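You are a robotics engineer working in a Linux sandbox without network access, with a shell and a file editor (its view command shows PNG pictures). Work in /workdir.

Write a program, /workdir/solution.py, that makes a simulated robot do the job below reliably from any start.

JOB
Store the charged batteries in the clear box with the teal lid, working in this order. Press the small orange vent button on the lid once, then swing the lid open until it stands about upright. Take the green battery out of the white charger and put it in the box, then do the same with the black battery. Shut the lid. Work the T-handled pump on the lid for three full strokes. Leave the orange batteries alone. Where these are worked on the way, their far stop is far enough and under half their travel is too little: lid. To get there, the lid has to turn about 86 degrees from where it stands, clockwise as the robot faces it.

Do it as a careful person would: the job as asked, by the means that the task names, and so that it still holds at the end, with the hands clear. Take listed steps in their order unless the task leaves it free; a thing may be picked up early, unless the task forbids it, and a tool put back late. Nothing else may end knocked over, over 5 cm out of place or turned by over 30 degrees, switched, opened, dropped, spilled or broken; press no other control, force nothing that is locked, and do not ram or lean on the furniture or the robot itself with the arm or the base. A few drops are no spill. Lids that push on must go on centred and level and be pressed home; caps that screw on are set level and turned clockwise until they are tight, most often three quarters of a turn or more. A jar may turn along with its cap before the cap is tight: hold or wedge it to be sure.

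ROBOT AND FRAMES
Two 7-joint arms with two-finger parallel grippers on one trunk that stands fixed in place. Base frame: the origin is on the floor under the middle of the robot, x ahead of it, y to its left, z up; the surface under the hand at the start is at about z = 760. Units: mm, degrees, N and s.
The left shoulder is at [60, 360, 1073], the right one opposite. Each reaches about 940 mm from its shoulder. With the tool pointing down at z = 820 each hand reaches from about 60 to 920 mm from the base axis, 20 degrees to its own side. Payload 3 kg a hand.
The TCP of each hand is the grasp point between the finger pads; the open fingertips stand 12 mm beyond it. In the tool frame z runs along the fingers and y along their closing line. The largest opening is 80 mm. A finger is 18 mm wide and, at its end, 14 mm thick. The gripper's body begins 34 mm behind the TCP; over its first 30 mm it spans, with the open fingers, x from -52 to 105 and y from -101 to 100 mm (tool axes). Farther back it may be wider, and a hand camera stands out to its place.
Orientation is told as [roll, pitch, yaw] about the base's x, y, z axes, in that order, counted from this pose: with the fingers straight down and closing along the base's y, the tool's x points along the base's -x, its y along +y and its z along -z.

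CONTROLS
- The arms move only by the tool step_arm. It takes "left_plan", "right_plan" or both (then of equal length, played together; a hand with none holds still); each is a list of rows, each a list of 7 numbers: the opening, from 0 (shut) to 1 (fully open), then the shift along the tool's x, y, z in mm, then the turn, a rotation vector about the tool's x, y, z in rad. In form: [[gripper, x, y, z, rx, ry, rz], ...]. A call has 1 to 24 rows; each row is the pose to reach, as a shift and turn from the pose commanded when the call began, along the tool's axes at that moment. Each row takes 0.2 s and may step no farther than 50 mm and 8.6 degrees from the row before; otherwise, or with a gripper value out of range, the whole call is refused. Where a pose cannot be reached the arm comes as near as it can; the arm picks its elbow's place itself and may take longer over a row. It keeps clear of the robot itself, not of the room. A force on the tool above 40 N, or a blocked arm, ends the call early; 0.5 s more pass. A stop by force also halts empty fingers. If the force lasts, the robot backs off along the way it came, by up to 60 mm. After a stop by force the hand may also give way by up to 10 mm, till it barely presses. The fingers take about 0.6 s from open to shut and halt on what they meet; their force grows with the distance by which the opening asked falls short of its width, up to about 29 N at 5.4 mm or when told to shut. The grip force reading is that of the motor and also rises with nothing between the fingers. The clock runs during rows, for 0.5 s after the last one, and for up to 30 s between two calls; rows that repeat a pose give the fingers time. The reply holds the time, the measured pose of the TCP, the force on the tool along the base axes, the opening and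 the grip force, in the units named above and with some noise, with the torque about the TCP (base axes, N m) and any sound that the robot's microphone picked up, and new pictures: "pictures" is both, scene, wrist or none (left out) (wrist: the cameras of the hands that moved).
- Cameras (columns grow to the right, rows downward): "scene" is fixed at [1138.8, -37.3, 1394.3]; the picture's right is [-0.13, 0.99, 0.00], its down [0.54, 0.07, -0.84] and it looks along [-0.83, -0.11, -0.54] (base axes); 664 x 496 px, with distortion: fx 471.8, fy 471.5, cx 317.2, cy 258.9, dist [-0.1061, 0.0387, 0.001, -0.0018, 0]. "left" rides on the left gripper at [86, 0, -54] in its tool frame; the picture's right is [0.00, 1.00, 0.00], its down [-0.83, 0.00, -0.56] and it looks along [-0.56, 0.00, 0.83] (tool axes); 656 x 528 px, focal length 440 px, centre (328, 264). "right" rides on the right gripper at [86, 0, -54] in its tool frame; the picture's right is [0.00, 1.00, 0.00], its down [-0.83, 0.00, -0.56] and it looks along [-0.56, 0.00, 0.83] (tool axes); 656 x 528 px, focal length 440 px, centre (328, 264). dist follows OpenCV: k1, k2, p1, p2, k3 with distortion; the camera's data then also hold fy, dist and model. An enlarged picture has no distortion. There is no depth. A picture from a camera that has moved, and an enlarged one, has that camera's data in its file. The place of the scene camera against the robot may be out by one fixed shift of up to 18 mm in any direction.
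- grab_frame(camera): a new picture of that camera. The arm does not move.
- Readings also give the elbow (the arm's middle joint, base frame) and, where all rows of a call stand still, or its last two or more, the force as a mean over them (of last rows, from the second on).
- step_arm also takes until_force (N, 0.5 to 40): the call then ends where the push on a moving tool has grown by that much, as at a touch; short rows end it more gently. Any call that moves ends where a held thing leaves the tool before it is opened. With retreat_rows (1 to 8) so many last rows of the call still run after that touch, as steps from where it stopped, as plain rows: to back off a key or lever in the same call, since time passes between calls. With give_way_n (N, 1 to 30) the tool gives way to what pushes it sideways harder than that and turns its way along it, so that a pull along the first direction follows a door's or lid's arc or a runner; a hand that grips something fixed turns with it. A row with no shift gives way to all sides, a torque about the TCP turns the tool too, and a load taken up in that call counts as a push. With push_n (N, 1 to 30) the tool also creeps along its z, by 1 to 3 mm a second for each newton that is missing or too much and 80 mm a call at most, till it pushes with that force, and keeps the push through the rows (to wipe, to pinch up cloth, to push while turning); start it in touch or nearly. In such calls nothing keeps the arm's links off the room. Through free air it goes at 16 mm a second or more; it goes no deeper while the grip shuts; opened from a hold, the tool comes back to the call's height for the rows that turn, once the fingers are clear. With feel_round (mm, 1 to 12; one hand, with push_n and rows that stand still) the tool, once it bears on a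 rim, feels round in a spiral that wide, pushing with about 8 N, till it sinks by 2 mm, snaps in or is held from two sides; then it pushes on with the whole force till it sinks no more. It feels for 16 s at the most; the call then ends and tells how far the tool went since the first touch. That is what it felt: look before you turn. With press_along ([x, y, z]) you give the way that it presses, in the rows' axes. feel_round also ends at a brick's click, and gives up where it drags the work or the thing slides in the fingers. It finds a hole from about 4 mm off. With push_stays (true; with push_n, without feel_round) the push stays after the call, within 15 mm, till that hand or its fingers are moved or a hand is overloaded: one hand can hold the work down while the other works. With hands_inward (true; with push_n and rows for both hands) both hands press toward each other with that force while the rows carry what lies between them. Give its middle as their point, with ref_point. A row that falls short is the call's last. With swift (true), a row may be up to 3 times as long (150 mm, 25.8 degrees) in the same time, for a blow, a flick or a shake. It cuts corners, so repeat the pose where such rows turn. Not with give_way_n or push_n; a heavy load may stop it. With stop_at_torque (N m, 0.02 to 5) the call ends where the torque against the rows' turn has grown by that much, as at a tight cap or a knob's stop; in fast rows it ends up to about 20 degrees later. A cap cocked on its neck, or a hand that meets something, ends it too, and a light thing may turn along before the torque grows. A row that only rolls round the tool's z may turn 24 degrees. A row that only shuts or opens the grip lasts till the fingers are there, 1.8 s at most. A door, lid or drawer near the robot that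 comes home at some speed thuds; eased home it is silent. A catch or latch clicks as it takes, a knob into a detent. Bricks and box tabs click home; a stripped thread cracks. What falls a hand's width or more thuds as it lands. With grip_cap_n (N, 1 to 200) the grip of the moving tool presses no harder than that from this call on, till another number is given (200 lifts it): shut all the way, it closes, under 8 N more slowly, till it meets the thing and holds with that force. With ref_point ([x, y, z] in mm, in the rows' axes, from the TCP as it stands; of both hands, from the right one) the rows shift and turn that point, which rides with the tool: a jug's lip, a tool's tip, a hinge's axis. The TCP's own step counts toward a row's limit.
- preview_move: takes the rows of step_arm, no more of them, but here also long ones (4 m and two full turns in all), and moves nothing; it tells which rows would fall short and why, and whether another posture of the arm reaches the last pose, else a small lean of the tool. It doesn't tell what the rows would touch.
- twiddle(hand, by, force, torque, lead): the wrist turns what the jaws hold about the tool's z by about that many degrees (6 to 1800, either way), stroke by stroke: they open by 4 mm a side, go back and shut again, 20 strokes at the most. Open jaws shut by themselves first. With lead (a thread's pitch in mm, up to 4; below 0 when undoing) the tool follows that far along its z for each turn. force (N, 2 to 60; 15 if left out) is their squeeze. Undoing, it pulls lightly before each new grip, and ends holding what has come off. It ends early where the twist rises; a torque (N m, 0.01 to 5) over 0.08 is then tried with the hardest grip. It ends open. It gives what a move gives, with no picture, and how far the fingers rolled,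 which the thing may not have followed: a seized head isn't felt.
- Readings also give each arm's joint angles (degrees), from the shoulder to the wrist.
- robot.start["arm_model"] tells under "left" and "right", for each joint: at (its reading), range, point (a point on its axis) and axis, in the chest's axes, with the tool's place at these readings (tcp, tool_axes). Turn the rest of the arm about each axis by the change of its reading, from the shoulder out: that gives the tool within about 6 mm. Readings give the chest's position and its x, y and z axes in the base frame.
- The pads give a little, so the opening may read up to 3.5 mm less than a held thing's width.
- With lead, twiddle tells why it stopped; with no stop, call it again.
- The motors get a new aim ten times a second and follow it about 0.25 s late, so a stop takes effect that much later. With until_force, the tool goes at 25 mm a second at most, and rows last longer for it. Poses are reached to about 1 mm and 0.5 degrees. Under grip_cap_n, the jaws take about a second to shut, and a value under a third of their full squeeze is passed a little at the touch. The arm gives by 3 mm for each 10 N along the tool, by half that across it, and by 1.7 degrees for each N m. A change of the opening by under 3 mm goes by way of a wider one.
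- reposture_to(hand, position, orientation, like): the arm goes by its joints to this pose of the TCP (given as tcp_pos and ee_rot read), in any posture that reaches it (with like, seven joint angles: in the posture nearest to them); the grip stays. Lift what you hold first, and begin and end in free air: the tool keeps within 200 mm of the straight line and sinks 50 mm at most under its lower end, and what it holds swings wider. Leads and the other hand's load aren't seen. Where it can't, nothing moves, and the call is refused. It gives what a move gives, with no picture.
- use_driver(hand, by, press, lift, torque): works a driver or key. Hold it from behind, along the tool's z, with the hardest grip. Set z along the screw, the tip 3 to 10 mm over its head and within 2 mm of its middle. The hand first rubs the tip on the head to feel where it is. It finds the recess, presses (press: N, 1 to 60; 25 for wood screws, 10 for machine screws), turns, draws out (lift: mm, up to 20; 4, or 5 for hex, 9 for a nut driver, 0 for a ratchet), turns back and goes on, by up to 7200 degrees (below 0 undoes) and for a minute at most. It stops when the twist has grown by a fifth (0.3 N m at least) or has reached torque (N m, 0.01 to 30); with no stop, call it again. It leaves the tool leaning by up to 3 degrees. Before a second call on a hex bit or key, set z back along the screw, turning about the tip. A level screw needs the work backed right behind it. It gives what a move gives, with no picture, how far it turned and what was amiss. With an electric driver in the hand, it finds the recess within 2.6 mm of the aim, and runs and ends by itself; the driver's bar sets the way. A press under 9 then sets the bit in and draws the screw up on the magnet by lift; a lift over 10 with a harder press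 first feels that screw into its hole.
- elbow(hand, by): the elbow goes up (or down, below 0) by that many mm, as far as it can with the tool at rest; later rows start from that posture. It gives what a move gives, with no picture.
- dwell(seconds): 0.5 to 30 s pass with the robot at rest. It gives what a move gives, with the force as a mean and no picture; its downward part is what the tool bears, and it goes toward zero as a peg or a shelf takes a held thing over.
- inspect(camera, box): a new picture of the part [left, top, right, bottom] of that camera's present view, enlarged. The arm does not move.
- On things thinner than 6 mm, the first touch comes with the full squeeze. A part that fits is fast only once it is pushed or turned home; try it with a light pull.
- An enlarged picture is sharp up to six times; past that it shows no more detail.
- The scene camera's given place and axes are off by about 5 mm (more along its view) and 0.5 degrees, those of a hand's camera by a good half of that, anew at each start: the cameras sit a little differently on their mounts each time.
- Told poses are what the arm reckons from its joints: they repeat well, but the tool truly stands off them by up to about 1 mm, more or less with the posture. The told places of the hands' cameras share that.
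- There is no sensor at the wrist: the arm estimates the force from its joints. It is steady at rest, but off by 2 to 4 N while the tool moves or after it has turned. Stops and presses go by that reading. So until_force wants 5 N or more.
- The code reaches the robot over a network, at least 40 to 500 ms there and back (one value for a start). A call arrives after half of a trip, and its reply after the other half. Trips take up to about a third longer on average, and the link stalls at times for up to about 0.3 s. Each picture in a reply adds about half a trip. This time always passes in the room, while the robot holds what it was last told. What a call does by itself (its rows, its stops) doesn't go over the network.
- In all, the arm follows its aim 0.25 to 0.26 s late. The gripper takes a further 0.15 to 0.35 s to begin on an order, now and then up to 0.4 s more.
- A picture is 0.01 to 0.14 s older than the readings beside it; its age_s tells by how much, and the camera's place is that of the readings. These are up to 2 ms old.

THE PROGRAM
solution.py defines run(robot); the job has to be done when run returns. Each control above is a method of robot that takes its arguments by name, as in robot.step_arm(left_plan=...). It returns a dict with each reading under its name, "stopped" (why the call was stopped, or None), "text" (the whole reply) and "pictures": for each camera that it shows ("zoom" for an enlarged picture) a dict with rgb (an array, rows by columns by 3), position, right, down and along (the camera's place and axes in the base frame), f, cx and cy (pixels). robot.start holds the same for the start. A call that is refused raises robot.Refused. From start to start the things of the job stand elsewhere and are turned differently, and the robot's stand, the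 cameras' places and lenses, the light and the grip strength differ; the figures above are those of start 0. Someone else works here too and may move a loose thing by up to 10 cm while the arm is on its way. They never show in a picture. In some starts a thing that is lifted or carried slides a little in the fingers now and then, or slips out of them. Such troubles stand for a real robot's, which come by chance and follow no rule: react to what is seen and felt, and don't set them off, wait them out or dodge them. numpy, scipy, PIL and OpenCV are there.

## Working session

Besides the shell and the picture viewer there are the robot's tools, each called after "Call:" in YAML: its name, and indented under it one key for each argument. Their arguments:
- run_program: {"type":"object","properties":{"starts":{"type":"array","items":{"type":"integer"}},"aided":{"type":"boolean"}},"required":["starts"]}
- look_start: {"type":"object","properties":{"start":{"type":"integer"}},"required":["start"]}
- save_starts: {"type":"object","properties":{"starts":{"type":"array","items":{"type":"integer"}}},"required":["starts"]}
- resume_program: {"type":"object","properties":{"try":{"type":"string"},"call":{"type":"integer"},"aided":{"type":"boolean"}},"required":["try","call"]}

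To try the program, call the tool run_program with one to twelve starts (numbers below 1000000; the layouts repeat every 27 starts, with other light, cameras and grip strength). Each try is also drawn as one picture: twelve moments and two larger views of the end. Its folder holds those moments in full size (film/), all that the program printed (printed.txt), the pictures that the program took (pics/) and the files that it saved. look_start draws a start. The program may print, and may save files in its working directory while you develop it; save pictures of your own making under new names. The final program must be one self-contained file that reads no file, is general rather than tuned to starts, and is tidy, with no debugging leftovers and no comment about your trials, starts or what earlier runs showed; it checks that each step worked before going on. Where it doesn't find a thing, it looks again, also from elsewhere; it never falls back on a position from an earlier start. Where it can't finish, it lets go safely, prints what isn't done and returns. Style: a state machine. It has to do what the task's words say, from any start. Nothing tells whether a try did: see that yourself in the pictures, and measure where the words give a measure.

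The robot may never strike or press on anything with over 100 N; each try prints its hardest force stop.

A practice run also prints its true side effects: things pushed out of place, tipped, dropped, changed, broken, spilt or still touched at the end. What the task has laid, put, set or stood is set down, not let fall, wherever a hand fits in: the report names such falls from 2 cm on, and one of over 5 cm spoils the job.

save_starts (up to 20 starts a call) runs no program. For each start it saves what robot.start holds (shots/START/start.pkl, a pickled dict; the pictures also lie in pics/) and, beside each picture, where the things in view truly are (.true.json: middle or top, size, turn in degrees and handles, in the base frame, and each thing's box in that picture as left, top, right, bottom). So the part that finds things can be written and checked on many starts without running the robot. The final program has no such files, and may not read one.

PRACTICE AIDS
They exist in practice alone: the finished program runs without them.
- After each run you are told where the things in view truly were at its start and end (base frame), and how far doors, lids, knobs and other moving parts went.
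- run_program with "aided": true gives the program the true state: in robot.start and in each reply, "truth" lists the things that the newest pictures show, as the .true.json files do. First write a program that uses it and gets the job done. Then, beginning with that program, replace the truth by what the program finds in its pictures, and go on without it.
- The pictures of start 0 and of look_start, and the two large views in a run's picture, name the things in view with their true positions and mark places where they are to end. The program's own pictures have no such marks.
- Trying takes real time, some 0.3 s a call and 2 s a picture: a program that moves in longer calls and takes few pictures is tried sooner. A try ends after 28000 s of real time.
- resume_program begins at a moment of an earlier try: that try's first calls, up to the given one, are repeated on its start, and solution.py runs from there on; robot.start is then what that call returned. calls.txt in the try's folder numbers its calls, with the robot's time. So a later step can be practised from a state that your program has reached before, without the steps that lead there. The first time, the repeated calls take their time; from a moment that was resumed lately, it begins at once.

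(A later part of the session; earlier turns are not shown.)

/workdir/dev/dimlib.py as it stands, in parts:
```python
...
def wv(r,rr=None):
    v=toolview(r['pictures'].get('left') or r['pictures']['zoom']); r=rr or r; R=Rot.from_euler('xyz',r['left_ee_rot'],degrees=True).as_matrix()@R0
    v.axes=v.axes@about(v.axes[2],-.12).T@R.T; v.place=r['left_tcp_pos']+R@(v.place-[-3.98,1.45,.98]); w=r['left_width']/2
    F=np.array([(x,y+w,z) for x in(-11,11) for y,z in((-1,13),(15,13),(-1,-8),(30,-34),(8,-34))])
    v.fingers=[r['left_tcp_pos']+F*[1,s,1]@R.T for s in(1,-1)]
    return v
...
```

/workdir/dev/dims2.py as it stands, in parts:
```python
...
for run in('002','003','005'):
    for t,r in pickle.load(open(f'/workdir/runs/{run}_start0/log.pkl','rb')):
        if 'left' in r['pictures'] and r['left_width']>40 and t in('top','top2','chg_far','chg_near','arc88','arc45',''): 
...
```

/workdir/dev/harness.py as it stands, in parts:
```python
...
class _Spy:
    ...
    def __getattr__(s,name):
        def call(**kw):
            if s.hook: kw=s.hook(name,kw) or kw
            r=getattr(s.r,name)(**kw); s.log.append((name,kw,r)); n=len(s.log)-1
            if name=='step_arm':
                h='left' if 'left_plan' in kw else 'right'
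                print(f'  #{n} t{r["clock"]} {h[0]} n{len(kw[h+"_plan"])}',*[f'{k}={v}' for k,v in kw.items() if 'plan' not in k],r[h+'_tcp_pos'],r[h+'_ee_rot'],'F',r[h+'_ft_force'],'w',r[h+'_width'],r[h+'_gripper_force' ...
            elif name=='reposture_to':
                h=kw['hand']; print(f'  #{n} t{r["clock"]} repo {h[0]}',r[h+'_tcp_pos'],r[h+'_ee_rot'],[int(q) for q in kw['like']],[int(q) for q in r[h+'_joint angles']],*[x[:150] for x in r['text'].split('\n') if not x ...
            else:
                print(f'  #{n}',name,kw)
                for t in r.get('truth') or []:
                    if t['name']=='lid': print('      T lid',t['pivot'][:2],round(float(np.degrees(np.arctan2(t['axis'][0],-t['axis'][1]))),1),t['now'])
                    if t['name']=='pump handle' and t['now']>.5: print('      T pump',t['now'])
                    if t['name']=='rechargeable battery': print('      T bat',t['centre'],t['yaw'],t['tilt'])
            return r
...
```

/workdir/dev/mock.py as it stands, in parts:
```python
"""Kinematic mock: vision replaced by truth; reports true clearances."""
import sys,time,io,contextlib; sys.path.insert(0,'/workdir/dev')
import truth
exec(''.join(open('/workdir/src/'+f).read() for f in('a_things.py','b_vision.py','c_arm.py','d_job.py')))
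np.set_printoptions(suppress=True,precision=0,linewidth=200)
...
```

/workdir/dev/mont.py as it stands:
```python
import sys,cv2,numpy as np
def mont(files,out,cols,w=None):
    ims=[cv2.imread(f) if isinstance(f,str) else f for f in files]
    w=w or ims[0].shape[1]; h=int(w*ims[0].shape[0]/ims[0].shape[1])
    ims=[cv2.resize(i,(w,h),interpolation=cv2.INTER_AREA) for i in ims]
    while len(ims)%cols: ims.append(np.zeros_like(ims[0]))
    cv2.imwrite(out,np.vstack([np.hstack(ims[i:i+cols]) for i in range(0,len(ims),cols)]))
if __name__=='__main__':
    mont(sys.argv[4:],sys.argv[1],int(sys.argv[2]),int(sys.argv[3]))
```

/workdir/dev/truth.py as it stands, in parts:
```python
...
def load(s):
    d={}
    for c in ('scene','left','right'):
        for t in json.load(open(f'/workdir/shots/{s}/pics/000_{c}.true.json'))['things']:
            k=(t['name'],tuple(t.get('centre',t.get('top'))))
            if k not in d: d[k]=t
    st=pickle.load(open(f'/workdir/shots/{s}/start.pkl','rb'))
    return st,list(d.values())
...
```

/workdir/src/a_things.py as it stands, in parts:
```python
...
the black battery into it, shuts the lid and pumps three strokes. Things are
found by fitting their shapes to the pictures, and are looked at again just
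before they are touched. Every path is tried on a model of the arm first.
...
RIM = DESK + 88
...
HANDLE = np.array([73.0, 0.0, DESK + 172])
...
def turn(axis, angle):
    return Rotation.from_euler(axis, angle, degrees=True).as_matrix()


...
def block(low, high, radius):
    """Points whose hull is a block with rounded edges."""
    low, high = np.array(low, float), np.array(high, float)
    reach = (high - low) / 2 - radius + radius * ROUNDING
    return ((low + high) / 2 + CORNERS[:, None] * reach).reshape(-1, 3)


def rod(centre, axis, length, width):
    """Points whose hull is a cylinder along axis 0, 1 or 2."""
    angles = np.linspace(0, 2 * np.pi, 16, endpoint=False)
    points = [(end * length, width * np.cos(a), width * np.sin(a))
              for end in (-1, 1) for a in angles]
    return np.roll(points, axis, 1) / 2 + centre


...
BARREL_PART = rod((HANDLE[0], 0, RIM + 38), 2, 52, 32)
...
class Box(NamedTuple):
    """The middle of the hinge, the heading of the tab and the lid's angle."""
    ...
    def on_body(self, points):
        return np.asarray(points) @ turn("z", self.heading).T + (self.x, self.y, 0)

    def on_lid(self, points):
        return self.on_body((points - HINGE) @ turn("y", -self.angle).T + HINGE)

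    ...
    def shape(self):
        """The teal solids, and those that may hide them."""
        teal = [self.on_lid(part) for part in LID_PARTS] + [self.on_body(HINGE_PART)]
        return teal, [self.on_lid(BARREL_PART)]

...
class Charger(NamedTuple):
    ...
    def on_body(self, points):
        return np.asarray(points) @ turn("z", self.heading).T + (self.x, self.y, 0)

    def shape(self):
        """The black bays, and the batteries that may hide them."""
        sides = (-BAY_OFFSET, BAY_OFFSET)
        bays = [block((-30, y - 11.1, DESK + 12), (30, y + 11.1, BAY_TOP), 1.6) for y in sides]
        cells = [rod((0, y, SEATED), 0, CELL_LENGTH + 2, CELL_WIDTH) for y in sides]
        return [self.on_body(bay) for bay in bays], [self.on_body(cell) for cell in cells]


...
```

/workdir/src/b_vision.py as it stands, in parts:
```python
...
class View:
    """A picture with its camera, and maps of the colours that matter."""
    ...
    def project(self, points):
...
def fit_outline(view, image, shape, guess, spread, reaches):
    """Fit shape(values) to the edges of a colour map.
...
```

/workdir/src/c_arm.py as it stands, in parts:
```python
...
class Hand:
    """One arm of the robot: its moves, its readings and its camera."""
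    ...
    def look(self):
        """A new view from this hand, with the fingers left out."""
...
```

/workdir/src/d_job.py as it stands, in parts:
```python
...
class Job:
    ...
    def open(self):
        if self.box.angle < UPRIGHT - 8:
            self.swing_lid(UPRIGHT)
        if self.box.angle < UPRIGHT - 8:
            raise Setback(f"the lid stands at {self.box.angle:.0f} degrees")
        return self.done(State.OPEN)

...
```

```bash
cd /workdir; cat dev/pr.sh; cat $(ls -d runs/* | tail -1)/printed.txt | cut -c1-220
```

```text
cd /workdir/runs; date; d=${1:-$(ls | tail -1)}; echo $d; sed 's/ r \[[^]]*\]//; s/ T \[[^]]*\]//; s/ left t//' $d/printed.txt | cut -c1-170
STATE prepare
  #1 t3.6 l n13 [419.8, 460.1, 1269.5] [-0.1, 0.0, 0.0] F [-0.5, 0.5, 1.3] w 80.0 0.1 [11, -34, -18, 120, -10, 92, -4]
  #2 t5.9 r n7 [419.9, -460.1, 1269.5] [0.0, 0.0, 0.0] F [-1.0, 0.0, -1.0] w 80.0 0.0 [0, -32, -10, 120, -5, 91, -9]
STATE locate
  #3 grab_frame {'camera': 'scene'}
      T lid [540.0, -145.0] 104.5 -0.0
      T bat [690.0, -58.0, 786.0] -90.0 0
      T bat [690.0, -102.0, 786.0] -90.0 0
    locate 1.4s (array([ 541.2, -146.3,  104.1,    0.1]), array([695.1, -82. ,  -0.1]))
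STATE vent
    best 1.1s left [498.   25.3 965.  104.1   0. ] top 1270
    best 0.5s left [467.  -36.1 975.  104.1 -18. ] top 1270
  #4 t12.3 repo l [419.9, 0.1, 1269.8] [0.0, 0.3, 0.0] [-29, -20, 60, 97, 18, 92, 30] [-27, -19, 59, 97, 16, 92, 31]
  #5 t16.9 l n19 [466.9, -36.6, 974.8] [0.2, -18.2, -75.8] F [2.8, 4.3, 2.2] w 0.0 20.6 [-80, -9, 123, 131, 34, 31, -58]
  #6 grab_frame {'camera': 'left'}
      T lid [540.0, -145.0] 104.5 -0.0
      T bat [690.0, -58.0, 786.0] -90.0 0
      T bat [690.0, -102.0, 786.0] -90.0 0
      T bat [490.0, -230.0, 767.0] -90.0 0
      T bat [490.0, -260.0, 767.0] -90.0 0
    sight_box 0.0s [ 538.4 -143.8  104.4    1.1]
  #7 t18.4 l n2 [464.1, -34.4, 974.8] [0.2, -18.2, -75.7] F [3.7, 4.0, 1.8] w 0.0 21.4 [-79, -8, 123, 131, 33, 31, -57]
  #8 t23.4 l n6 until_force=10 [464.3, -34.1, 877.1] [0.2, -18.2, -75.7] F [0.1, 0.0, 2.1] w 0.0 20.7 [-92, -23, 137, 129, 59, 27, -77] heard: click stopped in row 6 (left hand): the force on the tool changed by as much 
Done: press the vent button.
  #9 t25.0 l n4 [463.6, -34.0, 974.2] [-0.2, -17.7, -75.5] F [-1.1, 0.9, 0.8] w 0.0 20.4 [-77, -9, 120, 131, 34, 32, -58]
  #10 grab_frame {'camera': 'left'}
      T lid [540.0, -145.0] 104.5 -0.0
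      T bat [690.0, -58.0, 786.0] -90.0 0
      T bat [690.0, -102.0, 786.0] -90.0 0
      T bat [490.0, -230.0, 767.0] -90.0 0
      T bat [490.0, -260.0, 767.0] -90.0 0
    sight_box 0.0s [ 539.1 -143.4  104.5    1. ]
STATE open
    best 0.9s left [494.9  27.9 965.  104.5   0. ] top 975
  #11 t28.2 l n6 [494.7, 28.3, 964.5] [-0.3, 0.1, -75.6] F [-1.9, -0.8, -0.5] w 67.9 0.0 [-80, -17, 116, 125, 20, 49, -52]
  #12 grab_frame {'camera': 'left'}
      T lid [540.0, -145.0] 104.5 -0.0
      T bat [690.0, -58.0, 786.0] -90.0 0
      T bat [690.0, -102.0, 786.0] -90.0 0
      T bat [490.0, -230.0, 767.0] -90.0 0
      T bat [490.0, -260.0, 767.0] -90.0 0
    sight_box 0.0s [ 539.1 -142.4  104.     1.9]
  #13 t29.7 l n2 [496.5, 29.2, 964.6] [-0.3, 0.1, -76.0] F [-1.5, -0.4, 0.6] w 67.9 0.0 [-80, -17, 116, 124, 20, 49, -53]
  #14 t34.6 l n6 until_force=8.0 [495.6, 29.8, 858.2] [-0.3, 0.1, -76.0] F [-0.7, 0.4, -1.1] w 67.9 0.1 [-92, -30, 130, 125, 36, 39, -63]
  #15 t37.4 l n2 grip_cap_n=10 [495.7, 29.9, 858.2] [-0.3, 0.1, -76.0] F [-0.3, 0.6, -1.0] w 49.9 8.3 [-92, -30, 130, 125, 36, 39, -63]
  #16 t41.5 l n17 [509.1, -22.5, 980.1] [0.0, 0.5, -76.0] F [1.3, 2.7, -2.0] w 49.9 9.2 [-84, -23, 120, 114, 24, 55, -52]
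  #17 t45.4 l n16 [537.6, -136.2, 1034.9] [0.0, 0.1, -76.1] F [-1.6, 2.9, 9.4] w 49.9 8.9 [-95, -37, 128, 85, 30, 72, -46]
  #18 t47.4 l n2 grip_cap_n=200 [537.7, -136.5, 1034.9] [0.0, 0.1, -76.1] F [-0.7, 1.4, -1.1] w 80.0 0.0 [-95, -37, 128, 85, 30, 72, -46]
  #19 t48.9 l n4 [537.3, -135.0, 1085.4] [0.0, 0.1, -76.1] F [-0.4, 0.0, -0.7] w 80.0 0.0 [-94, -35, 126, 80, 28, 78, -45]
  #20 grab_frame {'camera': 'left'}
      T lid [543.0, -158.0] 103.9 83.5
      T bat [690.0, -58.0, 786.0] -90.0 0
      T bat [690.0, -102.0, 786.0] -90.0 0
      T bat [490.0, -230.0, 767.0] -90.0 0
      T bat [490.0, -260.0, 767.0] -90.0 0
    sight_box 0.2s [ 543.  -157.6  104.2   83.8]
Done: open the lid.
STATE seek
  #21 grab_frame {'camera': 'left'}
      T lid [543.0, -158.0] 103.9 83.5
      T bat [690.0, -58.0, 786.0] -90.0 0
      T bat [690.0, -102.0, 786.0] -90.0 0
      T bat [490.0, -230.0, 767.0] -90.0 0
      T bat [490.0, -260.0, 767.0] -90.0 0
    find_cell 0.0s (Cell(place=array([690.5, -56.6, 786. ]), heading=np.float64(0.14825541803951198), seated=True), array([690.5, -78.6,   0.1]))
STATE fetch
    best 0.8s left [690.5 -56.6 893.    0.1   4. ] top 1270
    best 0.1s left [ 420.     0.  1270.   103.9    0. ] top 1270
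  #22 t53.3 l n9 [420.3, -0.1, 1270.7] [-0.2, 0.1, -76.0] F [-0.4, -0.3, -0.9] w 80.0 0.1 [-69, 15, 124, 97, -12, 91, -20]
  #23 t57.3 repo l [419.9, 0.1, 1270.2] [0.3, 0.1, 0.1] [28, -8, 14, 98, 2, 89, 43] [27, -8, 15, 98, 2, 89, 43]
  #24 t61.6 l n18 [610.7, -66.7, 1100.3] [-0.2, 1.8, -93.9] F [0.4, -0.4, -1.3] w 39.8 0.1 [20, 29, 25, 74, -13, 79, -49]
  #25 t65.9 l n18 [690.5, -56.4, 893.1] [-0.2, 4.1, -179.8] F [1.5, 2.8, 0.7] w 39.8 0.0 [13, 51, 29, 74, -29, 58, -131]
  #26 grab_frame {'camera': 'left'}
      T lid [543.0, -158.0] 103.9 83.5
      T bat [690.0, -58.0, 786.0] -90.0 0
      T bat [690.0, -102.0, 786.0] -90.0 0
      T bat [490.0, -230.0, 767.0] -90.0 0
      T bat [490.0, -260.0, 767.0] -90.0 0
    find_cell 0.0s (Cell(place=array([690.1, -58.2, 786. ]), heading=np.float64(0.24859736702255286), seated=True), array([690.2, -80.2,   0.2]))
  #27 t67.4 l n2 [690.0, -58.2, 893.6] [-0.1, 4.1, -179.8] F [1.6, 3.0, 0.2] w 39.8 0.1 [13, 51, 29, 74, -29, 58, -131]
  #28 t69.2 l n2 grip_cap_n=200 [690.1, -58.2, 893.3] [-0.1, 4.1, -179.8] F [1.3, 3.2, 0.6] w 21.1 0.1 [13, 51, 29, 74, -29, 58, -131]
  #29 t74.3 l n6 until_force=6 [690.3, -58.1, 794.7] [-0.1, 4.0, -179.8] F [0.1, 0.1, -0.5] w 21.1 0.1 [15, 60, 26, 71, -32, 51, -130] stopped in row 6 (left hand): the force on the tool changed by as much as was asked; 
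  #30 t75.4 l n2 grip_cap_n=200 [690.3, -58.4, 794.7] [-0.1, 4.0, -179.8] F [0.4, -1.0, -0.8] w 12.5 28.9 [15, 60, 26, 71, -32, 51, -130]
  #31 t77.3 l n6 [690.3, -58.3, 809.8] [-0.1, 4.1, -179.8] F [0.5, -0.5, -1.2] w 12.5 29.0 [15, 58, 27, 72, -32, 52, -130]
  #32 t79.1 l n5 [689.7, -58.3, 893.0] [-0.1, 4.0, -179.8] F [1.0, -0.6, -0.9] w 12.5 29.5 [13, 51, 29, 74, -29, 58, -131]
STATE stow
    best 0.6s left [503.7 -59.2 953.  104.2 -10. ] top 1010
  #33 t82.9 l n13 [596.2, -58.0, 1009.7] [0.2, -3.1, -127.8] F [0.1, -1.2, -1.4] w 12.5 29.5 [12, 29, 29, 91, -12, 63, -83]
  #34 t86.1 l n12 [503.4, -59.6, 953.1] [0.0, -9.9, -76.1] F [-0.7, -2.0, -1.9] w 12.5 28.8 [17, 16, 26, 119, -2, 37, -32]
  #35 grab_frame {'camera': 'left'}
      T lid [543.0, -158.0] 103.9 83.5
      T bat [504.0, -61.0, 944.0] 14.0 14
      T bat [690.0, -102.0, 786.0] -90.0 0
      T bat [490.0, -230.0, 767.0] -90.0 0
      T bat [490.0, -260.0, 767.0] -90.0 0
    sight_box 0.0s [ 546.2 -158.2  104.2   82.9]
  #36 t87.6 l n2 [506.7, -59.8, 953.1] [0.0, -9.9, -75.6] F [-2.2, -2.7, -0.7] w 12.5 29.2 [17, 17, 26, 118, -3, 37, -31]
  #37 t89.7 l n7 [505.9, -60.0, 887.8] [0.0, -9.9, -75.6] F [-0.4, -2.9, -1.1] w 12.5 29.3 [19, 24, 23, 120, -7, 29, -29]
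  #38 t93.3 l n4 until_force=8.0 [506.7, -60.2, 815.7] [0.0, -9.9, -75.6] F [0.0, -0.2, 0.4] w 12.5 29.1 [22, 33, 19, 118, -11, 22, -27]
  #39 t94.8 l n2 grip_cap_n=200 [506.6, -60.3, 815.7] [0.0, -9.9, -75.6] F [-0.5, 0.1, 0.1] w 25.4 0.0 [22, 33, 19, 118, -11, 22, -27]
  #40 t96.7 l n6 [505.9, -59.2, 1003.3] [0.0, -9.9, -75.6] F [0.0, -0.9, -0.3] w 25.4 0.0 [15, 12, 27, 116, 0, 43, -33]
  #41 grab_frame {'camera': 'left'}
      T lid [543.0, -158.0] 103.9 83.5
      T bat [507.0, -64.0, 771.0] 14.0 0
      T bat [690.0, -102.0, 786.0] -90.0 0
      T bat [490.0, -230.0, 767.0] -90.0 0
      T bat [490.0, -260.0, 767.0] -90.0 0
    sight_box 0.0s [ 541.1 -155.6  107.8   81.5]
Done: put the green battery in the box.
STATE seek
  #42 grab_frame {'camera': 'left'}
      T lid [543.0, -158.0] 103.9 83.5
      T bat [507.0, -64.0, 771.0] 14.0 0
      T bat [690.0, -102.0, 786.0] -90.0 0
      T bat [490.0, -230.0, 767.0] -90.0 0
      T bat [490.0, -260.0, 767.0] -90.0 0
    find_cell 0.0s (Cell(place=array([ 691.1, -100.8,  786. ]), heading=np.float64(0.6081044587098483), seated=True), array([690.8, -78.8,   0.6]))
STATE fetch
    best 0.7s right [ 691.1 -100.8  893.   360.6  -20. ] top 1270
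    best 0.1s left [ 420.     0.  1270.   104.2    0. ] top 1270
  #43 t101.6 l n13 [419.2, 0.7, 1270.5] [0.1, -0.3, -75.6] F [-1.5, -0.3, -0.3] w 25.4 0.1 [16, -9, 25, 99, 4, 89, -33]
  #44 t104.5 repo l [420.3, 459.7, 1269.4] [0.2, 0.0, -0.1] [8, -33, -16, 120, -9, 92, -5] [7, -33, -15, 120, -8, 92, -6]
  #45 t107.6 repo r [419.6, -0.2, 1269.8] [0.2, -0.1, -0.2] [82, -10, -33, 98, -5, 89, 49] [78, -9, -29, 98, -4, 89, 49]
  #46 t112.0 r n18 [572.8, -56.5, 1100.1] [0.1, -11.5, 102.3] F [0.6, -2.0, -0.3] w 40.2 0.0 [72, 7, -46, 108, 18, 65, -84]
  #47 t116.1 r n17 [691.1, -100.9, 892.7] [0.1, -20.1, -179.3] F [1.3, -4.1, 0.6] w 40.2 0.0 [40, 52, -31, 69, 29, 85, -173]
  #48 grab_frame {'camera': 'right'}
      T lid [543.0, -158.0] 103.9 83.5
      T bat [507.0, -64.0, 771.0] 14.0 0
      T bat [690.0, -102.0, 786.0] -90.0 0
      T bat [490.0, -230.0, 767.0] -90.0 0
      T bat [490.0, -260.0, 767.0] -90.0 0
    find_cell 0.0s (Cell(place=array([ 689.3, -101.6,  786. ]), heading=np.float64(0.31486189315245133), seated=True), array([689.1, -79.6,   0.3]))
  #49 t117.6 r n2 [689.8, -100.9, 893.2] [0.1, -20.1, -179.9] F [1.0, -3.2, 0.6] w 40.2 0.1 [40, 51, -31, 70, 29, 84, -172]
  #50 t119.1 r n2 grip_cap_n=200 [689.8, -101.0, 893.1] [0.1, -20.1, -179.9] F [0.7, -3.6, 0.5] w 19.9 0.0 [40, 51, -31, 70, 29, 84, -172]
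  #51 t124.2 r n6 until_force=6 [689.7, -101.2, 796.8] [0.1, -20.1, -179.9] F [0.4, 0.4, 0.8] w 19.9 0.0 [39, 59, -28, 70, 31, 77, -174] stopped in row 6 (right hand): the force on the tool changed by as much as was aske
  #52 t125.3 r n2 grip_cap_n=200 [689.7, -100.9, 796.9] [0.0, -20.0, -179.9] F [-0.3, 1.2, 0.2] w 12.5 29.2 [39, 59, -28, 70, 31, 77, -174]
  #53 t127.2 r n6 [689.3, -101.3, 811.3] [0.1, -20.1, -179.9] F [-1.7, 0.7, -0.3] w 12.5 29.3 [39, 58, -28, 70, 31, 78, -173]
  #54 t128.9 r n5 [688.4, -102.1, 892.8] [0.0, -19.9, -179.4] F [0.2, 0.6, 0.3] w 12.5 29.2 [40, 51, -30, 71, 28, 84, -173]
STATE stow
    best 0.7s right [522.4 -51.4 953.  107.8 -10. ] top 1100
  #55 t133.7 r n17 [651.9, -91.0, 1099.3] [-0.3, -17.6, 125.5] F [0.6, 0.9, 0.0] w 12.5 28.9 [52, 25, -41, 86, 32, 82, -119]
  #56 t138.0 r n17 [563.2, -64.9, 1100.1] [0.2, -12.5, -8.9] F [-0.5, 4.6, -0.7] w 12.5 28.6 [80, 0, -48, 116, -9, 53, 46]
  #57 t141.9 r n16 [521.7, -52.1, 952.5] [0.0, -10.1, -71.9] F [-1.9, 4.4, 0.5] w 12.5 28.7 [79, 15, -44, 122, 1, 49, 106]
  #58 grab_frame {'camera': 'right'}
      T lid [543.0, -158.0] 103.9 83.5
      T bat [507.0, -64.0, 771.0] 14.0 0
      T bat [520.0, -49.0, 941.0] 18.0 10
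      T bat [490.0, -230.0, 767.0] -90.0 0
      T bat [490.0, -260.0, 767.0] -90.0 0
    sight_box 0.0s [ 540.  -159.5  105.1   83.1]
  #59 t143.5 r n2 [524.9, -55.7, 952.4] [0.1, -10.1, -74.6] F [-2.1, 4.6, -1.2] w 12.5 28.9 [78, 15, -44, 121, 2, 50, 108]
  #60 t145.6 r n7 [525.7, -55.6, 887.4] [0.0, -10.1, -74.6] F [-1.1, 5.8, -1.1] w 12.5 28.6 [74, 23, -40, 123, 8, 42, 105]
  #61 t149.2 r n4 until_force=8.0 [525.6, -55.2, 814.9] [0.1, -10.1, -74.6] F [-0.3, 0.8, -0.1] w 12.5 28.7 [70, 32, -34, 122, 15, 34, 101]
  #62 t150.7 r n2 grip_cap_n=200 [525.7, -55.3, 815.0] [0.1, -10.1, -74.6] F [-0.4, 0.8, 0.5] w 25.4 0.1 [70, 32, -34, 122, 15, 34, 101]
  #63 t152.7 r n6 [525.3, -56.0, 1002.4] [0.1, -10.1, -74.6] F [-0.3, 0.2, 0.1] w 25.4 0.0 [80, 10, -45, 119, -2, 56, 110]
  #64 grab_frame {'camera': 'right'}
      T lid [543.0, -158.0] 103.9 83.5
      T bat [507.0, -64.0, 771.0] 14.0 0
      T bat [525.0, -51.0, 771.0] 15.0 0
      T bat [490.0, -230.0, 767.0] -90.0 0
      T bat [490.0, -260.0, 767.0] -90.0 0
    sight_box 0.0s [ 540.7 -160.1  104.    83. ]
Done: put the black battery in the box.
STATE shut
    best 0.8s right [ 535.2 -138.2 1089.5  104.     0. ] top 1090
  #65 t155.9 r n7 [534.5, -139.9, 1089.2] [0.2, 0.0, -75.9] F [-0.5, -0.5, 0.9] w 67.9 0.0 [73, -7, -46, 121, -6, 63, 105]
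  #66 grab_frame {'camera': 'right'}
      T lid [543.0, -158.0] 103.9 83.5
      T bat [507.0, -64.0, 771.0] 14.0 0
      T bat [525.0, -51.0, 771.0] 15.0 0
      T bat [490.0, -230.0, 767.0] -90.0 0
      T bat [490.0, -260.0, 767.0] -90.0 0
    sight_box 0.2s [ 545.4 -157.9  104.    83.6]
  #67 t157.6 r n2 [539.3, -138.9, 1089.0] [0.1, 0.0, -75.9] F [-1.6, 0.3, 0.9] w 67.9 0.0 [72, -6, -46, 120, -5, 63, 104]
  #68 t160.7 r n3 until_force=8.0 [539.5, -139.3, 1029.2] [0.1, 0.0, -75.9] F [1.2, -0.4, -1.1] w 67.9 0.0 [71, -1, -46, 126, -1, 54, 101]
  #69 t163.4 r n2 grip_cap_n=10 [539.2, -139.4, 1029.2] [0.1, 0.0, -75.9] F [0.5, -0.2, -1.2] w 49.9 8.9 [71, -1, -46, 126, -1, 54, 101]
  #70 t167.5 r n17 [511.7, -27.3, 968.1] [0.0, -0.2, -75.9] F [1.0, 2.8, 1.8] w 49.9 8.8 [79, 13, -44, 122, 11, 48, 104]
  #71 t171.5 r n16 [501.8, 12.7, 853.9] [0.0, -0.2, -75.9] F [0.6, 0.0, 2.7] w 49.9 8.9 [75, 29, -34, 120, 26, 38, 98] heard: thud
  #72 t172.8 r n2 grip_cap_n=200 [501.7, 12.5, 852.9] [0.0, 0.1, -75.9] F [1.4, 0.3, -1.3] w 80.0 0.1 [74, 29, -34, 120, 26, 38, 98]
  #73 t174.7 r n6 [501.6, 12.3, 964.4] [0.0, 0.1, -75.9] F [0.5, 0.2, -2.4] w 80.0 0.1 [80, 16, -41, 119, 14, 49, 106]
  #74 grab_frame {'camera': 'right'}
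      T lid [544.0, -157.0] 103.9 -0.0
      T bat [508.0, -64.0, 771.0] 14.0 0
      T bat [525.0, -50.0, 771.0] 16.0 0
      T bat [490.0, -230.0, 767.0] -90.0 0
      T bat [490.0, -260.0, 767.0] -90.0 0
    sight_box 0.0s [ 545.3 -155.8  104.3    1.1]
Done: shut the lid.
STATE pump
    best 0.5s right [ 527.3  -85.  1015.   194.3    0. ] top 1015
  #75 t180.1 r n19 [526.4, -86.5, 1014.7] [0.2, -0.2, 14.4] F [2.3, -2.5, -2.8] w 39.8 0.0 [69, 2, -39, 124, 2, 52, 14]
  #76 grab_frame {'camera': 'right'}
      T lid [544.0, -157.0] 103.9 -0.0
      T bat [508.0, -64.0, 771.0] 14.0 0
      T bat [525.0, -50.0, 771.0] 16.0 0
      T bat [490.0, -230.0, 767.0] -90.0 0
      T bat [490.0, -260.0, 767.0] -90.0 0
    sight_box 0.0s [ 546.4 -156.8  104.2   -0. ]
  #77 t181.6 r n2 [527.2, -87.3, 1014.6] [0.2, -0.2, 14.4] F [1.7, -2.5, -1.7] w 39.8 0.1 [69, 3, -39, 124, 2, 53, 14]
  #78 t185.5 r n4 until_force=8.0 [527.9, -86.8, 934.8] [0.2, -0.2, 14.4] F [0.4, -2.0, 1.5] w 39.8 0.1 [72, 13, -42, 128, 13, 42, 6]
  #79 t187.2 r n2 grip_cap_n=200 [527.9, -86.6, 934.9] [0.2, -0.2, 14.4] F [0.1, -0.8, 1.4] w 14.8 28.7 [72, 13, -42, 128, 13, 42, 6]
  #80 t190.2 r n11 [528.0, -87.0, 974.0] [0.1, -0.2, 14.3] F [-0.7, 0.1, -2.2] w 14.8 29.1 [73, 8, -43, 126, 7, 47, 10] heard: thud
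  #81 t193.3 r n12 [528.0, -87.0, 935.0] [0.2, -0.2, 14.3] F [-1.4, -0.7, 1.9] w 14.8 29.2 [71, 12, -41, 128, 12, 42, 7]
  #82 t196.4 r n12 [528.0, -87.0, 974.9] [0.2, -0.2, 14.3] F [-0.2, 0.0, -2.5] w 14.8 29.1 [72, 7, -42, 126, 7, 47, 10] heard: thud
  #83 t199.5 r n12 [527.8, -86.7, 934.8] [0.2, -0.2, 14.3] F [0.5, -0.8, -0.5] w 14.8 29.4 [73, 13, -43, 128, 13, 42, 6]
  #84 t202.7 r n12 [527.9, -87.0, 974.7] [0.2, -0.2, 14.3] F [0.0, 0.5, -2.2] w 14.8 29.4 [74, 8, -44, 126, 7, 47, 10] heard: thud
  #85 t205.8 r n12 [528.0, -86.8, 934.9] [0.1, -0.2, 14.3] F [-1.1, 0.0, 3.8] w 14.8 28.8 [72, 12, -42, 128, 12, 42, 6]
  #86 t207.3 r n2 grip_cap_n=200 [528.0, -86.9, 933.8] [0.1, -0.2, 14.3] F [-0.2, -0.3, 1.1] w 39.8 0.0 [71, 13, -42, 128, 13, 42, 6]
  #87 t208.6 r n3 [527.8, -87.1, 1014.7] [0.2, -0.3, 14.3] F [-0.6, -0.8, 0.1] w 39.8 0.0 [73, 3, -43, 124, 2, 52, 13]
  #88 grab_frame {'camera': 'right'}
      T lid [545.0, -158.0] 103.9 -0.0
      T bat [509.0, -64.0, 771.0] 14.0 0
      T bat [526.0, -51.0, 771.0] 16.0 0
      T bat [490.0, -230.0, 767.0] -90.0 0
      T bat [490.0, -260.0, 767.0] -90.0 0
    sight_box 0.0s [ 546.8 -156.6  104.2   -0.2]
Done: work the pump for three strokes.
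STATE finish
    best 0.1s right [ 420.     0.  1270.   194.2    0. ] top 1270
  #89 t211.4 r n8 [418.0, -1.7, 1269.7] [0.2, -0.3, 14.3] F [-0.8, 0.2, 1.3] w 39.8 0.1 [81, -10, -32, 99, -5, 89, 35]
  #90 t214.5 repo r [419.8, -459.9, 1270.0] [0.3, -0.2, 0.1] [8, -33, -16, 120, -9, 92, -5] [7, -33, -16, 120, -8, 92, -6]
The job is done.
```

View /workdir/runs/006_start0/film.png

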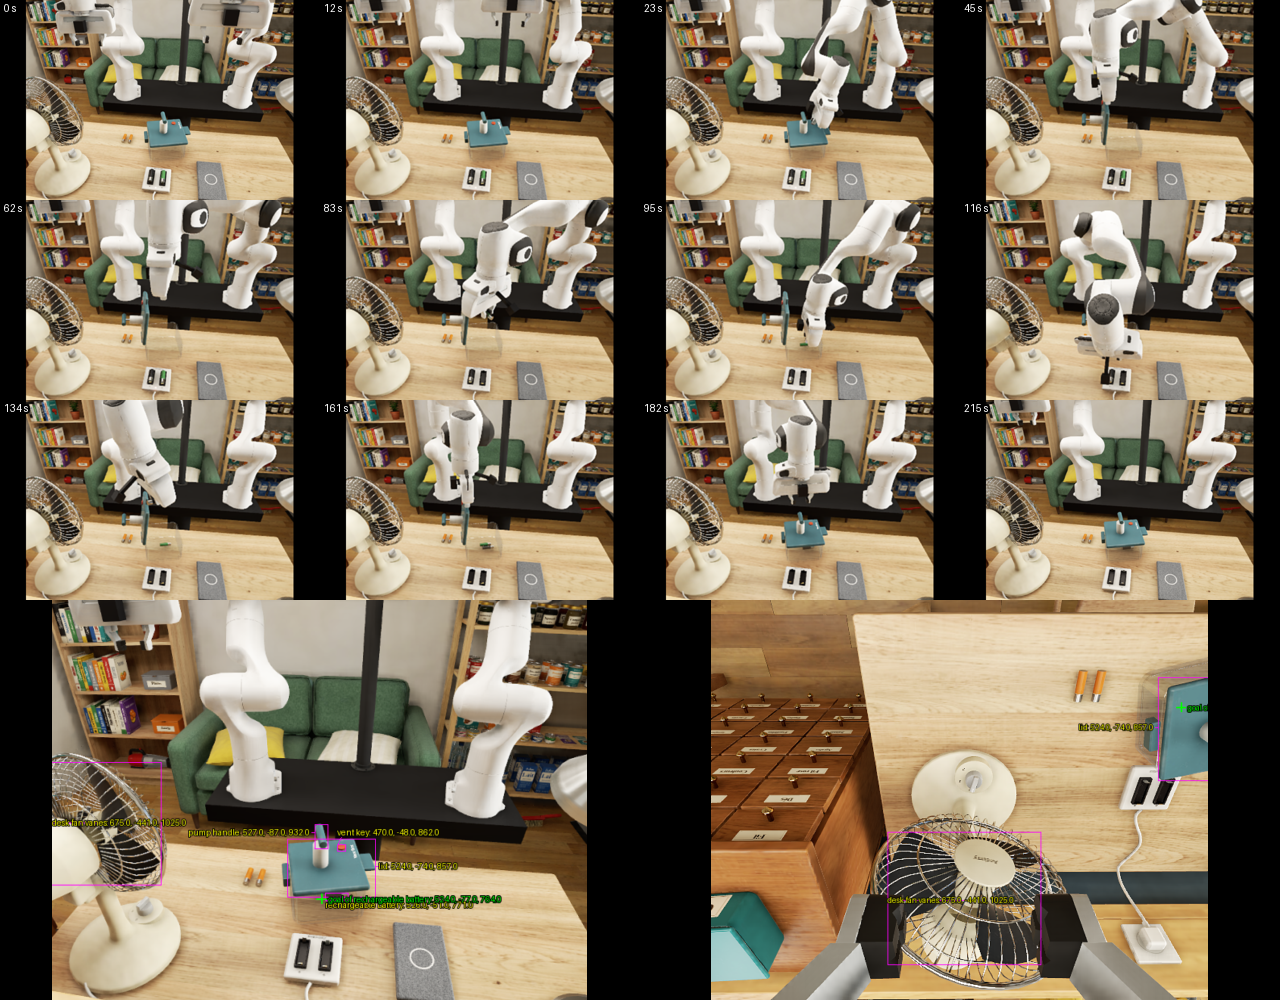

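```bash
cd /workdir; cat > dev/replay.py <<'E'
import sys,pickle,glob,time; sys.path.insert(0,'/workdir/dev')
exec(''.join(open('/workdir/src/'+f).read() for f in('a_things.py','b_vision.py','c_arm.py','d_job.py')))
from mont import mont
np.set_printoptions(suppress=True,precision=1,linewidth=200)
class Fake:
    def grab_frame(s,camera): return s.r
def views(run):
    "yields call number, camera, view (with .rgb), true box, true batteries"
    L=pickle.load(open(glob.glob(f'/workdir/runs/{run:03d}_*')[0]+'/log.pkl','rb')); f=Fake(); f.start=L[0][2]; H={h:Hand(f,h) for h in('left','right')}
    for n,(name,kw,r) in enumerate(L):
        if 'left_tcp_pos' in r:
            for h in H.values(): h.reply=r; h.view=None
        if name!='grab_frame': continue
        c=kw['camera']; f.r=r; v=View(r['pictures'][c]) if c=='scene' else H[c].look(); v.rgb=r['pictures'][c]['rgb']; v.hand=H.get(c); v.pic=r['pictures'][c]
        T=r.get('truth') or []; l=[t for t in T if t['name']=='lid']; B=None
        if l:
            l=l[0]; u=np.subtract(l['handles'][0],l['pivot']); hd=np.degrees(np.arctan2(u[1],u[0]) if l['now']<30 else np.arctan2(l['axis'][0],-l['axis'][1])); B=Box(*l['pivot'][:2],hd,l['now'])
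        yield n,c,v,B,[t for t in T if t['name']=='rechargeable battery']
def draw(view,solids,im=None,col=(0,0,255)):
    if im is None: im=view.rgb[:,:,::-1].copy()
    for x in solids: cv2.polylines(im,[cv2.convexHull(np.round(view.project(x)*8).astype(np.int32))],True,col,1,cv2.LINE_AA,3)
    return im
if __name__=='__main__':
    ims=[]
    for n,c,v,B,bats in views(int(sys.argv[1])):
        if len(sys.argv)>2 and str(n) not in sys.argv[2:]: continue
        im=v.rgb[:,:,::-1].copy()
        if B and c!='scene':
            vals,m,s=fit_outline(v,v.teal,lambda x:Box(*x).shape(),B,(6,6,4,.01),(14,8,4,3)); e=vals-B
            print(n,c,'err uv',(np.r_[e[:2],0]@turn('z',B.heading))[:2],e[2:],round(m,2),round(s,2)); draw(v,Box(*vals).shape()[0],im)
        cv2.putText(im,str(n),(5,25),0,1,(0,0,255),2); ims.append(im)
    mont(ims,'/tmp/m.jpg',3 if len(ims)<10 else 5,656 if len(ims)<10 else 400)
E
python3 dev/replay.py 6 6 12 20 35 41 58 66 74 76
```

```text
6 left err uv [0.3 1.6] [0.2 0. ] 0.59 0.72
12 left err uv [-0.2 -0.4] [0.1 0. ] 0.49 0.84
20 left err uv [-0.2 -0. ] [0.2 0. ] 0.6 1.0
35 left err uv [-0.8 -3.2] [ 0.3 -0. ] 0.7 0.25
41 left err uv [-0.2 -3. ] [ 0.2 -0. ] 0.73 0.4
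58 right err uv [-0.8  3.4] [ 0.9 -0. ] 0.72 0.19
66 right err uv [-0.4 -1.2] [0.4 0. ] 0.65 1.0
74 right err uv [-0.9 -1.7] [0.3 0. ] 0.55 0.85
76 right err uv [-0.4 -2.3] [-0. -0.] 0.73 0.74
```

View /tmp/m.jpg

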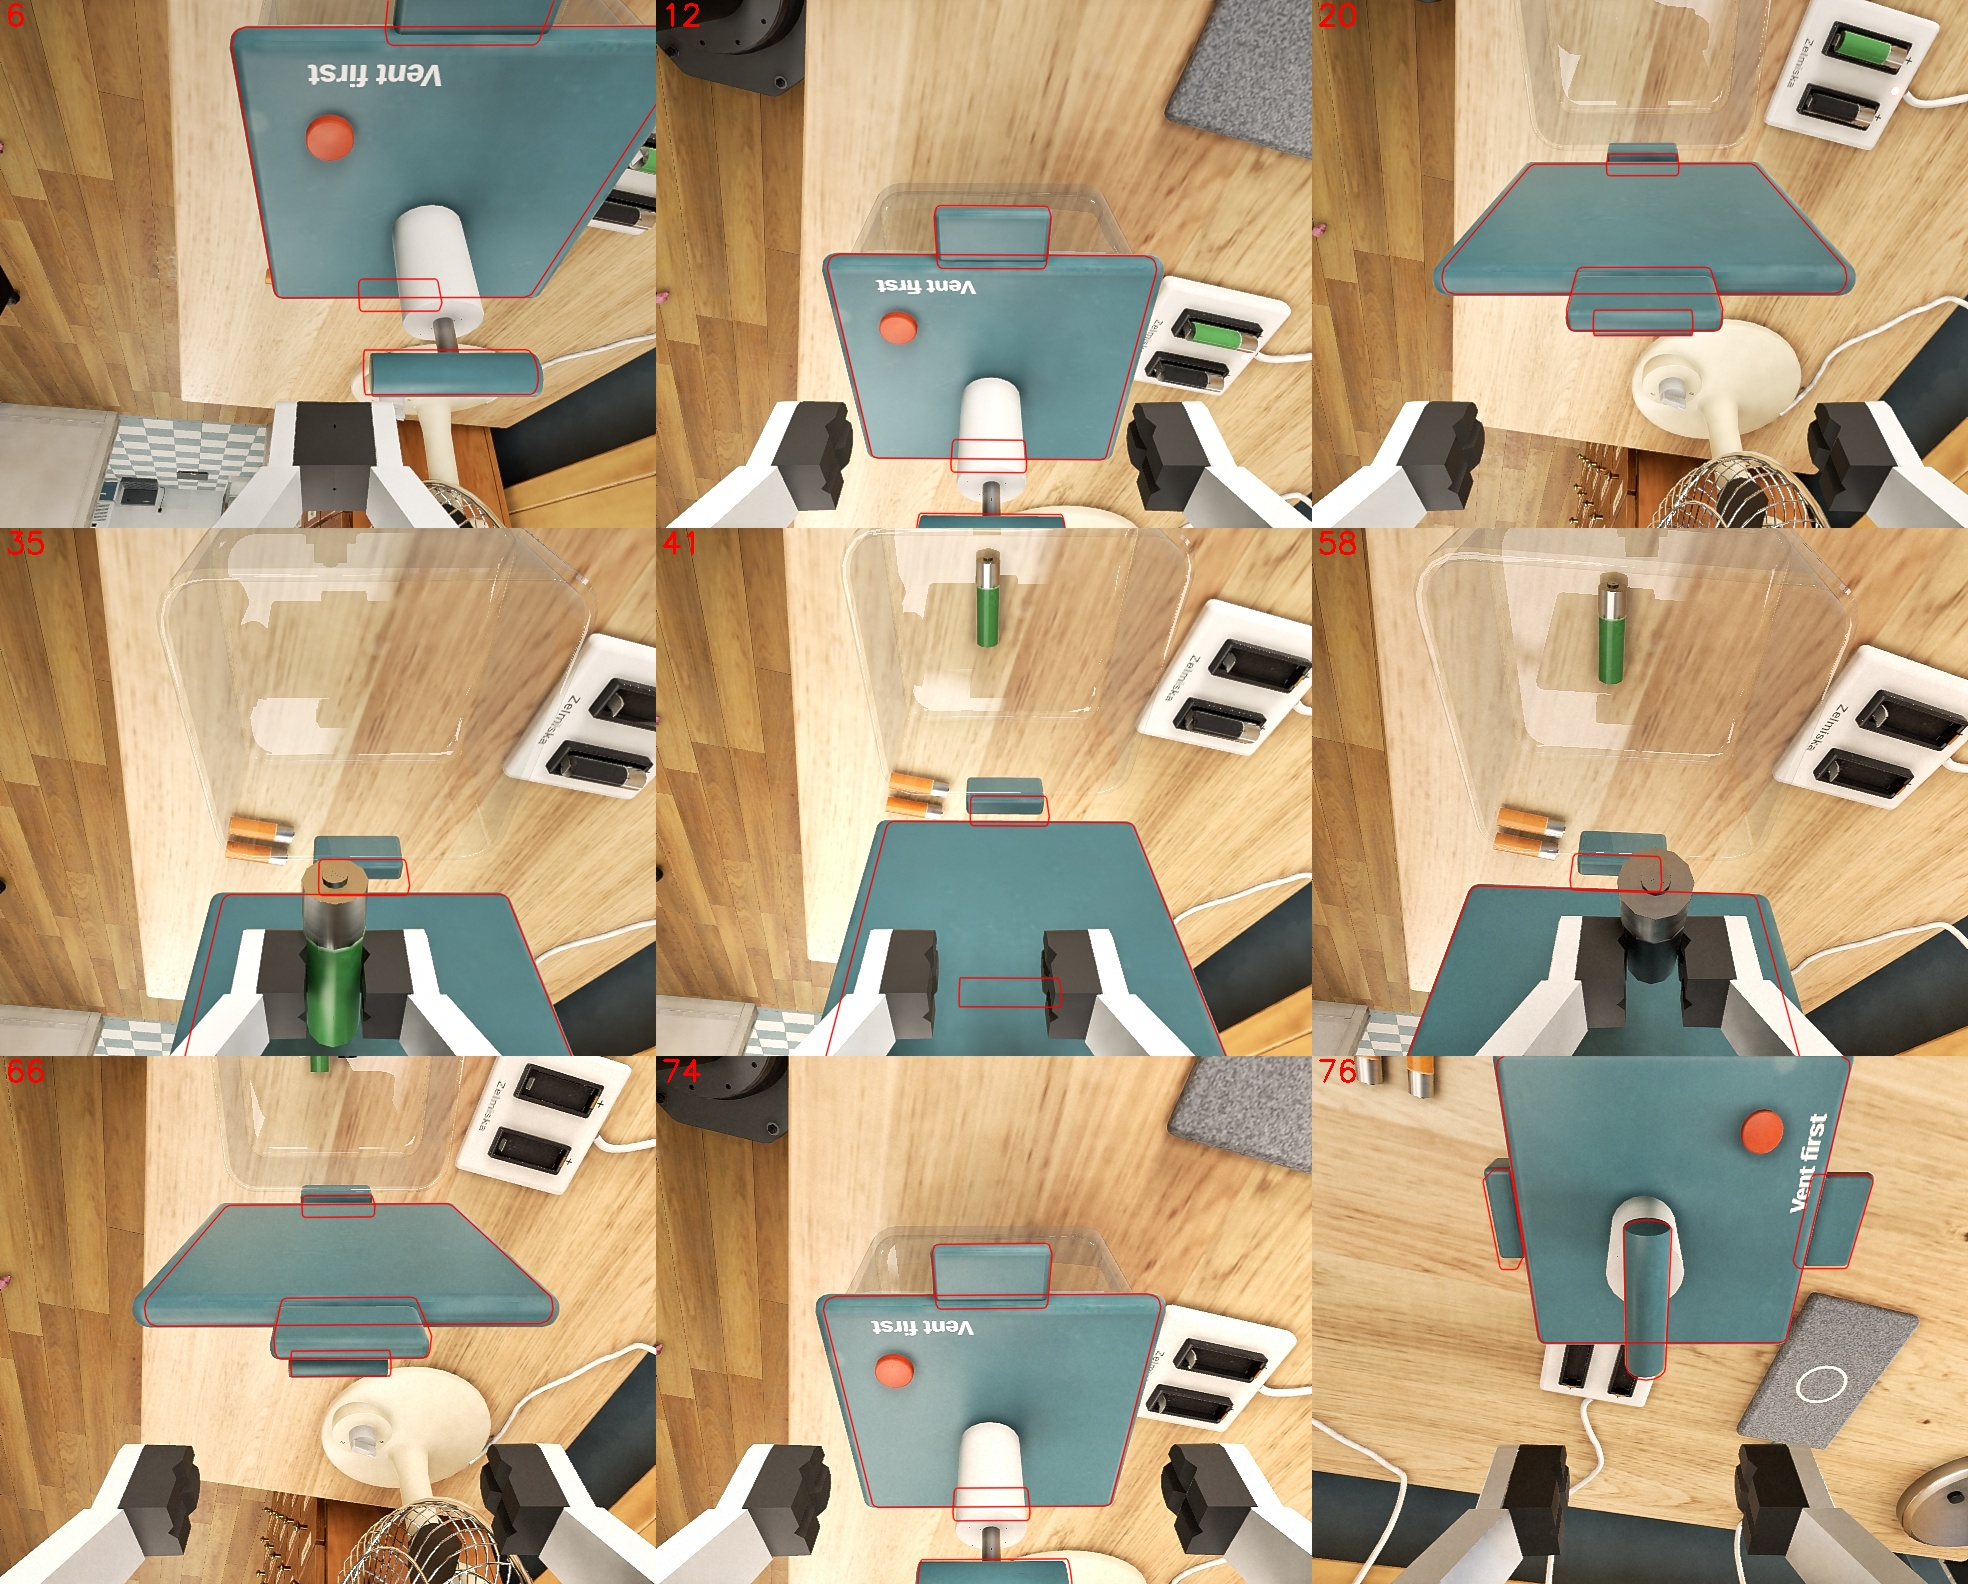

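```bash
cd /workdir; cat > /tmp/f.py <<'E'
import sys; sys.path.insert(0,'dev')
from replay import *
names='hw u0 u1 tw tu hz0 hz1 hu0 hu1 hhw hl'.split()
def shape(x):
    b=Box(*x[:4]); hw,u0,u1,tw,tu,hz0,hz1,hu0,hu1,hhw,hl=x[4:]
    P=(np.vstack([block((u0,-hw,RIM),(e,hw,RIM+12),4.7) for e in(60,110,u1)]),block((156,-tw,RIM),(tu,tw,RIM+10),2.2),rod(HANDLE,1,hl,16))
    return [b.on_lid(p) for p in P]+[b.on_body(block((hu0,-hhw,RIM+hz0),(hu1,hhw,RIM+hz1),2))],[b.on_lid(BARREL_PART)]
g=[77.5,9.6,160.2,25,184.2,-18,11,-5,6,25,60]
print(names); ims=[]
for n,c,v,B,bats in views(6):
    if c=='scene' or n in(10,21,26,42,48,88): continue
    x,m,s=fit_outline(v,v.teal,shape,[*B,*g],(3,3,2,.1,3,1,1,1,1,5,2,2,2,1,1),(14,8,4,3,3)); print(n,x[:4]-B,x[4:],round(m,2)); ims.append(draw(v,shape(x)[0]))
E
python3 /tmp/f.py
```

```text
['hw', 'u0', 'u1', 'tw', 'tu', 'hz0', 'hz1', 'hu0', 'hu1', 'hhw', 'hl']
6 [ 0.6 -0.3  0.2  0.1] [ 77.2  10.4 161.   24.3 184.2 -18.   11.   -5.    6.   25.   59.5] 0.81
12 [ 1.  -0.   0.2  0. ] [ 77.3  10.5 160.3  24.3 183.5 -18.   11.   -5.    6.   25.   59.9] 0.84
20 [-0.1  0.1  0.3  0. ] [ 77.2   9.6 160.9  24.6 184.3 -20.7  11.   -5.    7.1  24.8  60. ] 0.95
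35 [ 0.6 -0.4  0.3 -0. ] [ 77.6   9.8 160.2  25.  184.2 -22.6  11.   -5.    6.2  24.2  60. ] 0.9
41 [ 0.4  0.   0.2 -0. ] [ 77.5   9.7 160.2  25.  184.2 -22.3  11.   -5.    6.4  24.3  60. ] 0.96
58 [-0.  -1.1  0.1 -0. ] [ 77.8   9.9 160.2  25.  184.2 -22.6  11.   -5.    6.3  24.2  60. ] 0.86
64 [-0.  -1.2  0.1 -0. ] [ 77.6   9.8 160.2  25.  184.2 -22.3  11.   -5.    6.4  24.3  60. ] 0.96
66 [ 0.1 -0.4  0.   0. ] [ 77.2   9.7 160.8  24.6 183.8 -20.6  11.   -5.    7.2  24.9  60. ] 0.88
74 [ 0.2 -0.8 -0.1  0. ] [ 77.3  10.4 160.3  24.3 183.7 -18.   11.   -5.    6.   25.   59.6] 0.86
76 [ 0.6 -0.4 -0.  -0. ] [ 76.9   9.7 160.3  24.2 183.6 -18.   10.4  -3.    5.9  24.9  60.1] 0.85
```

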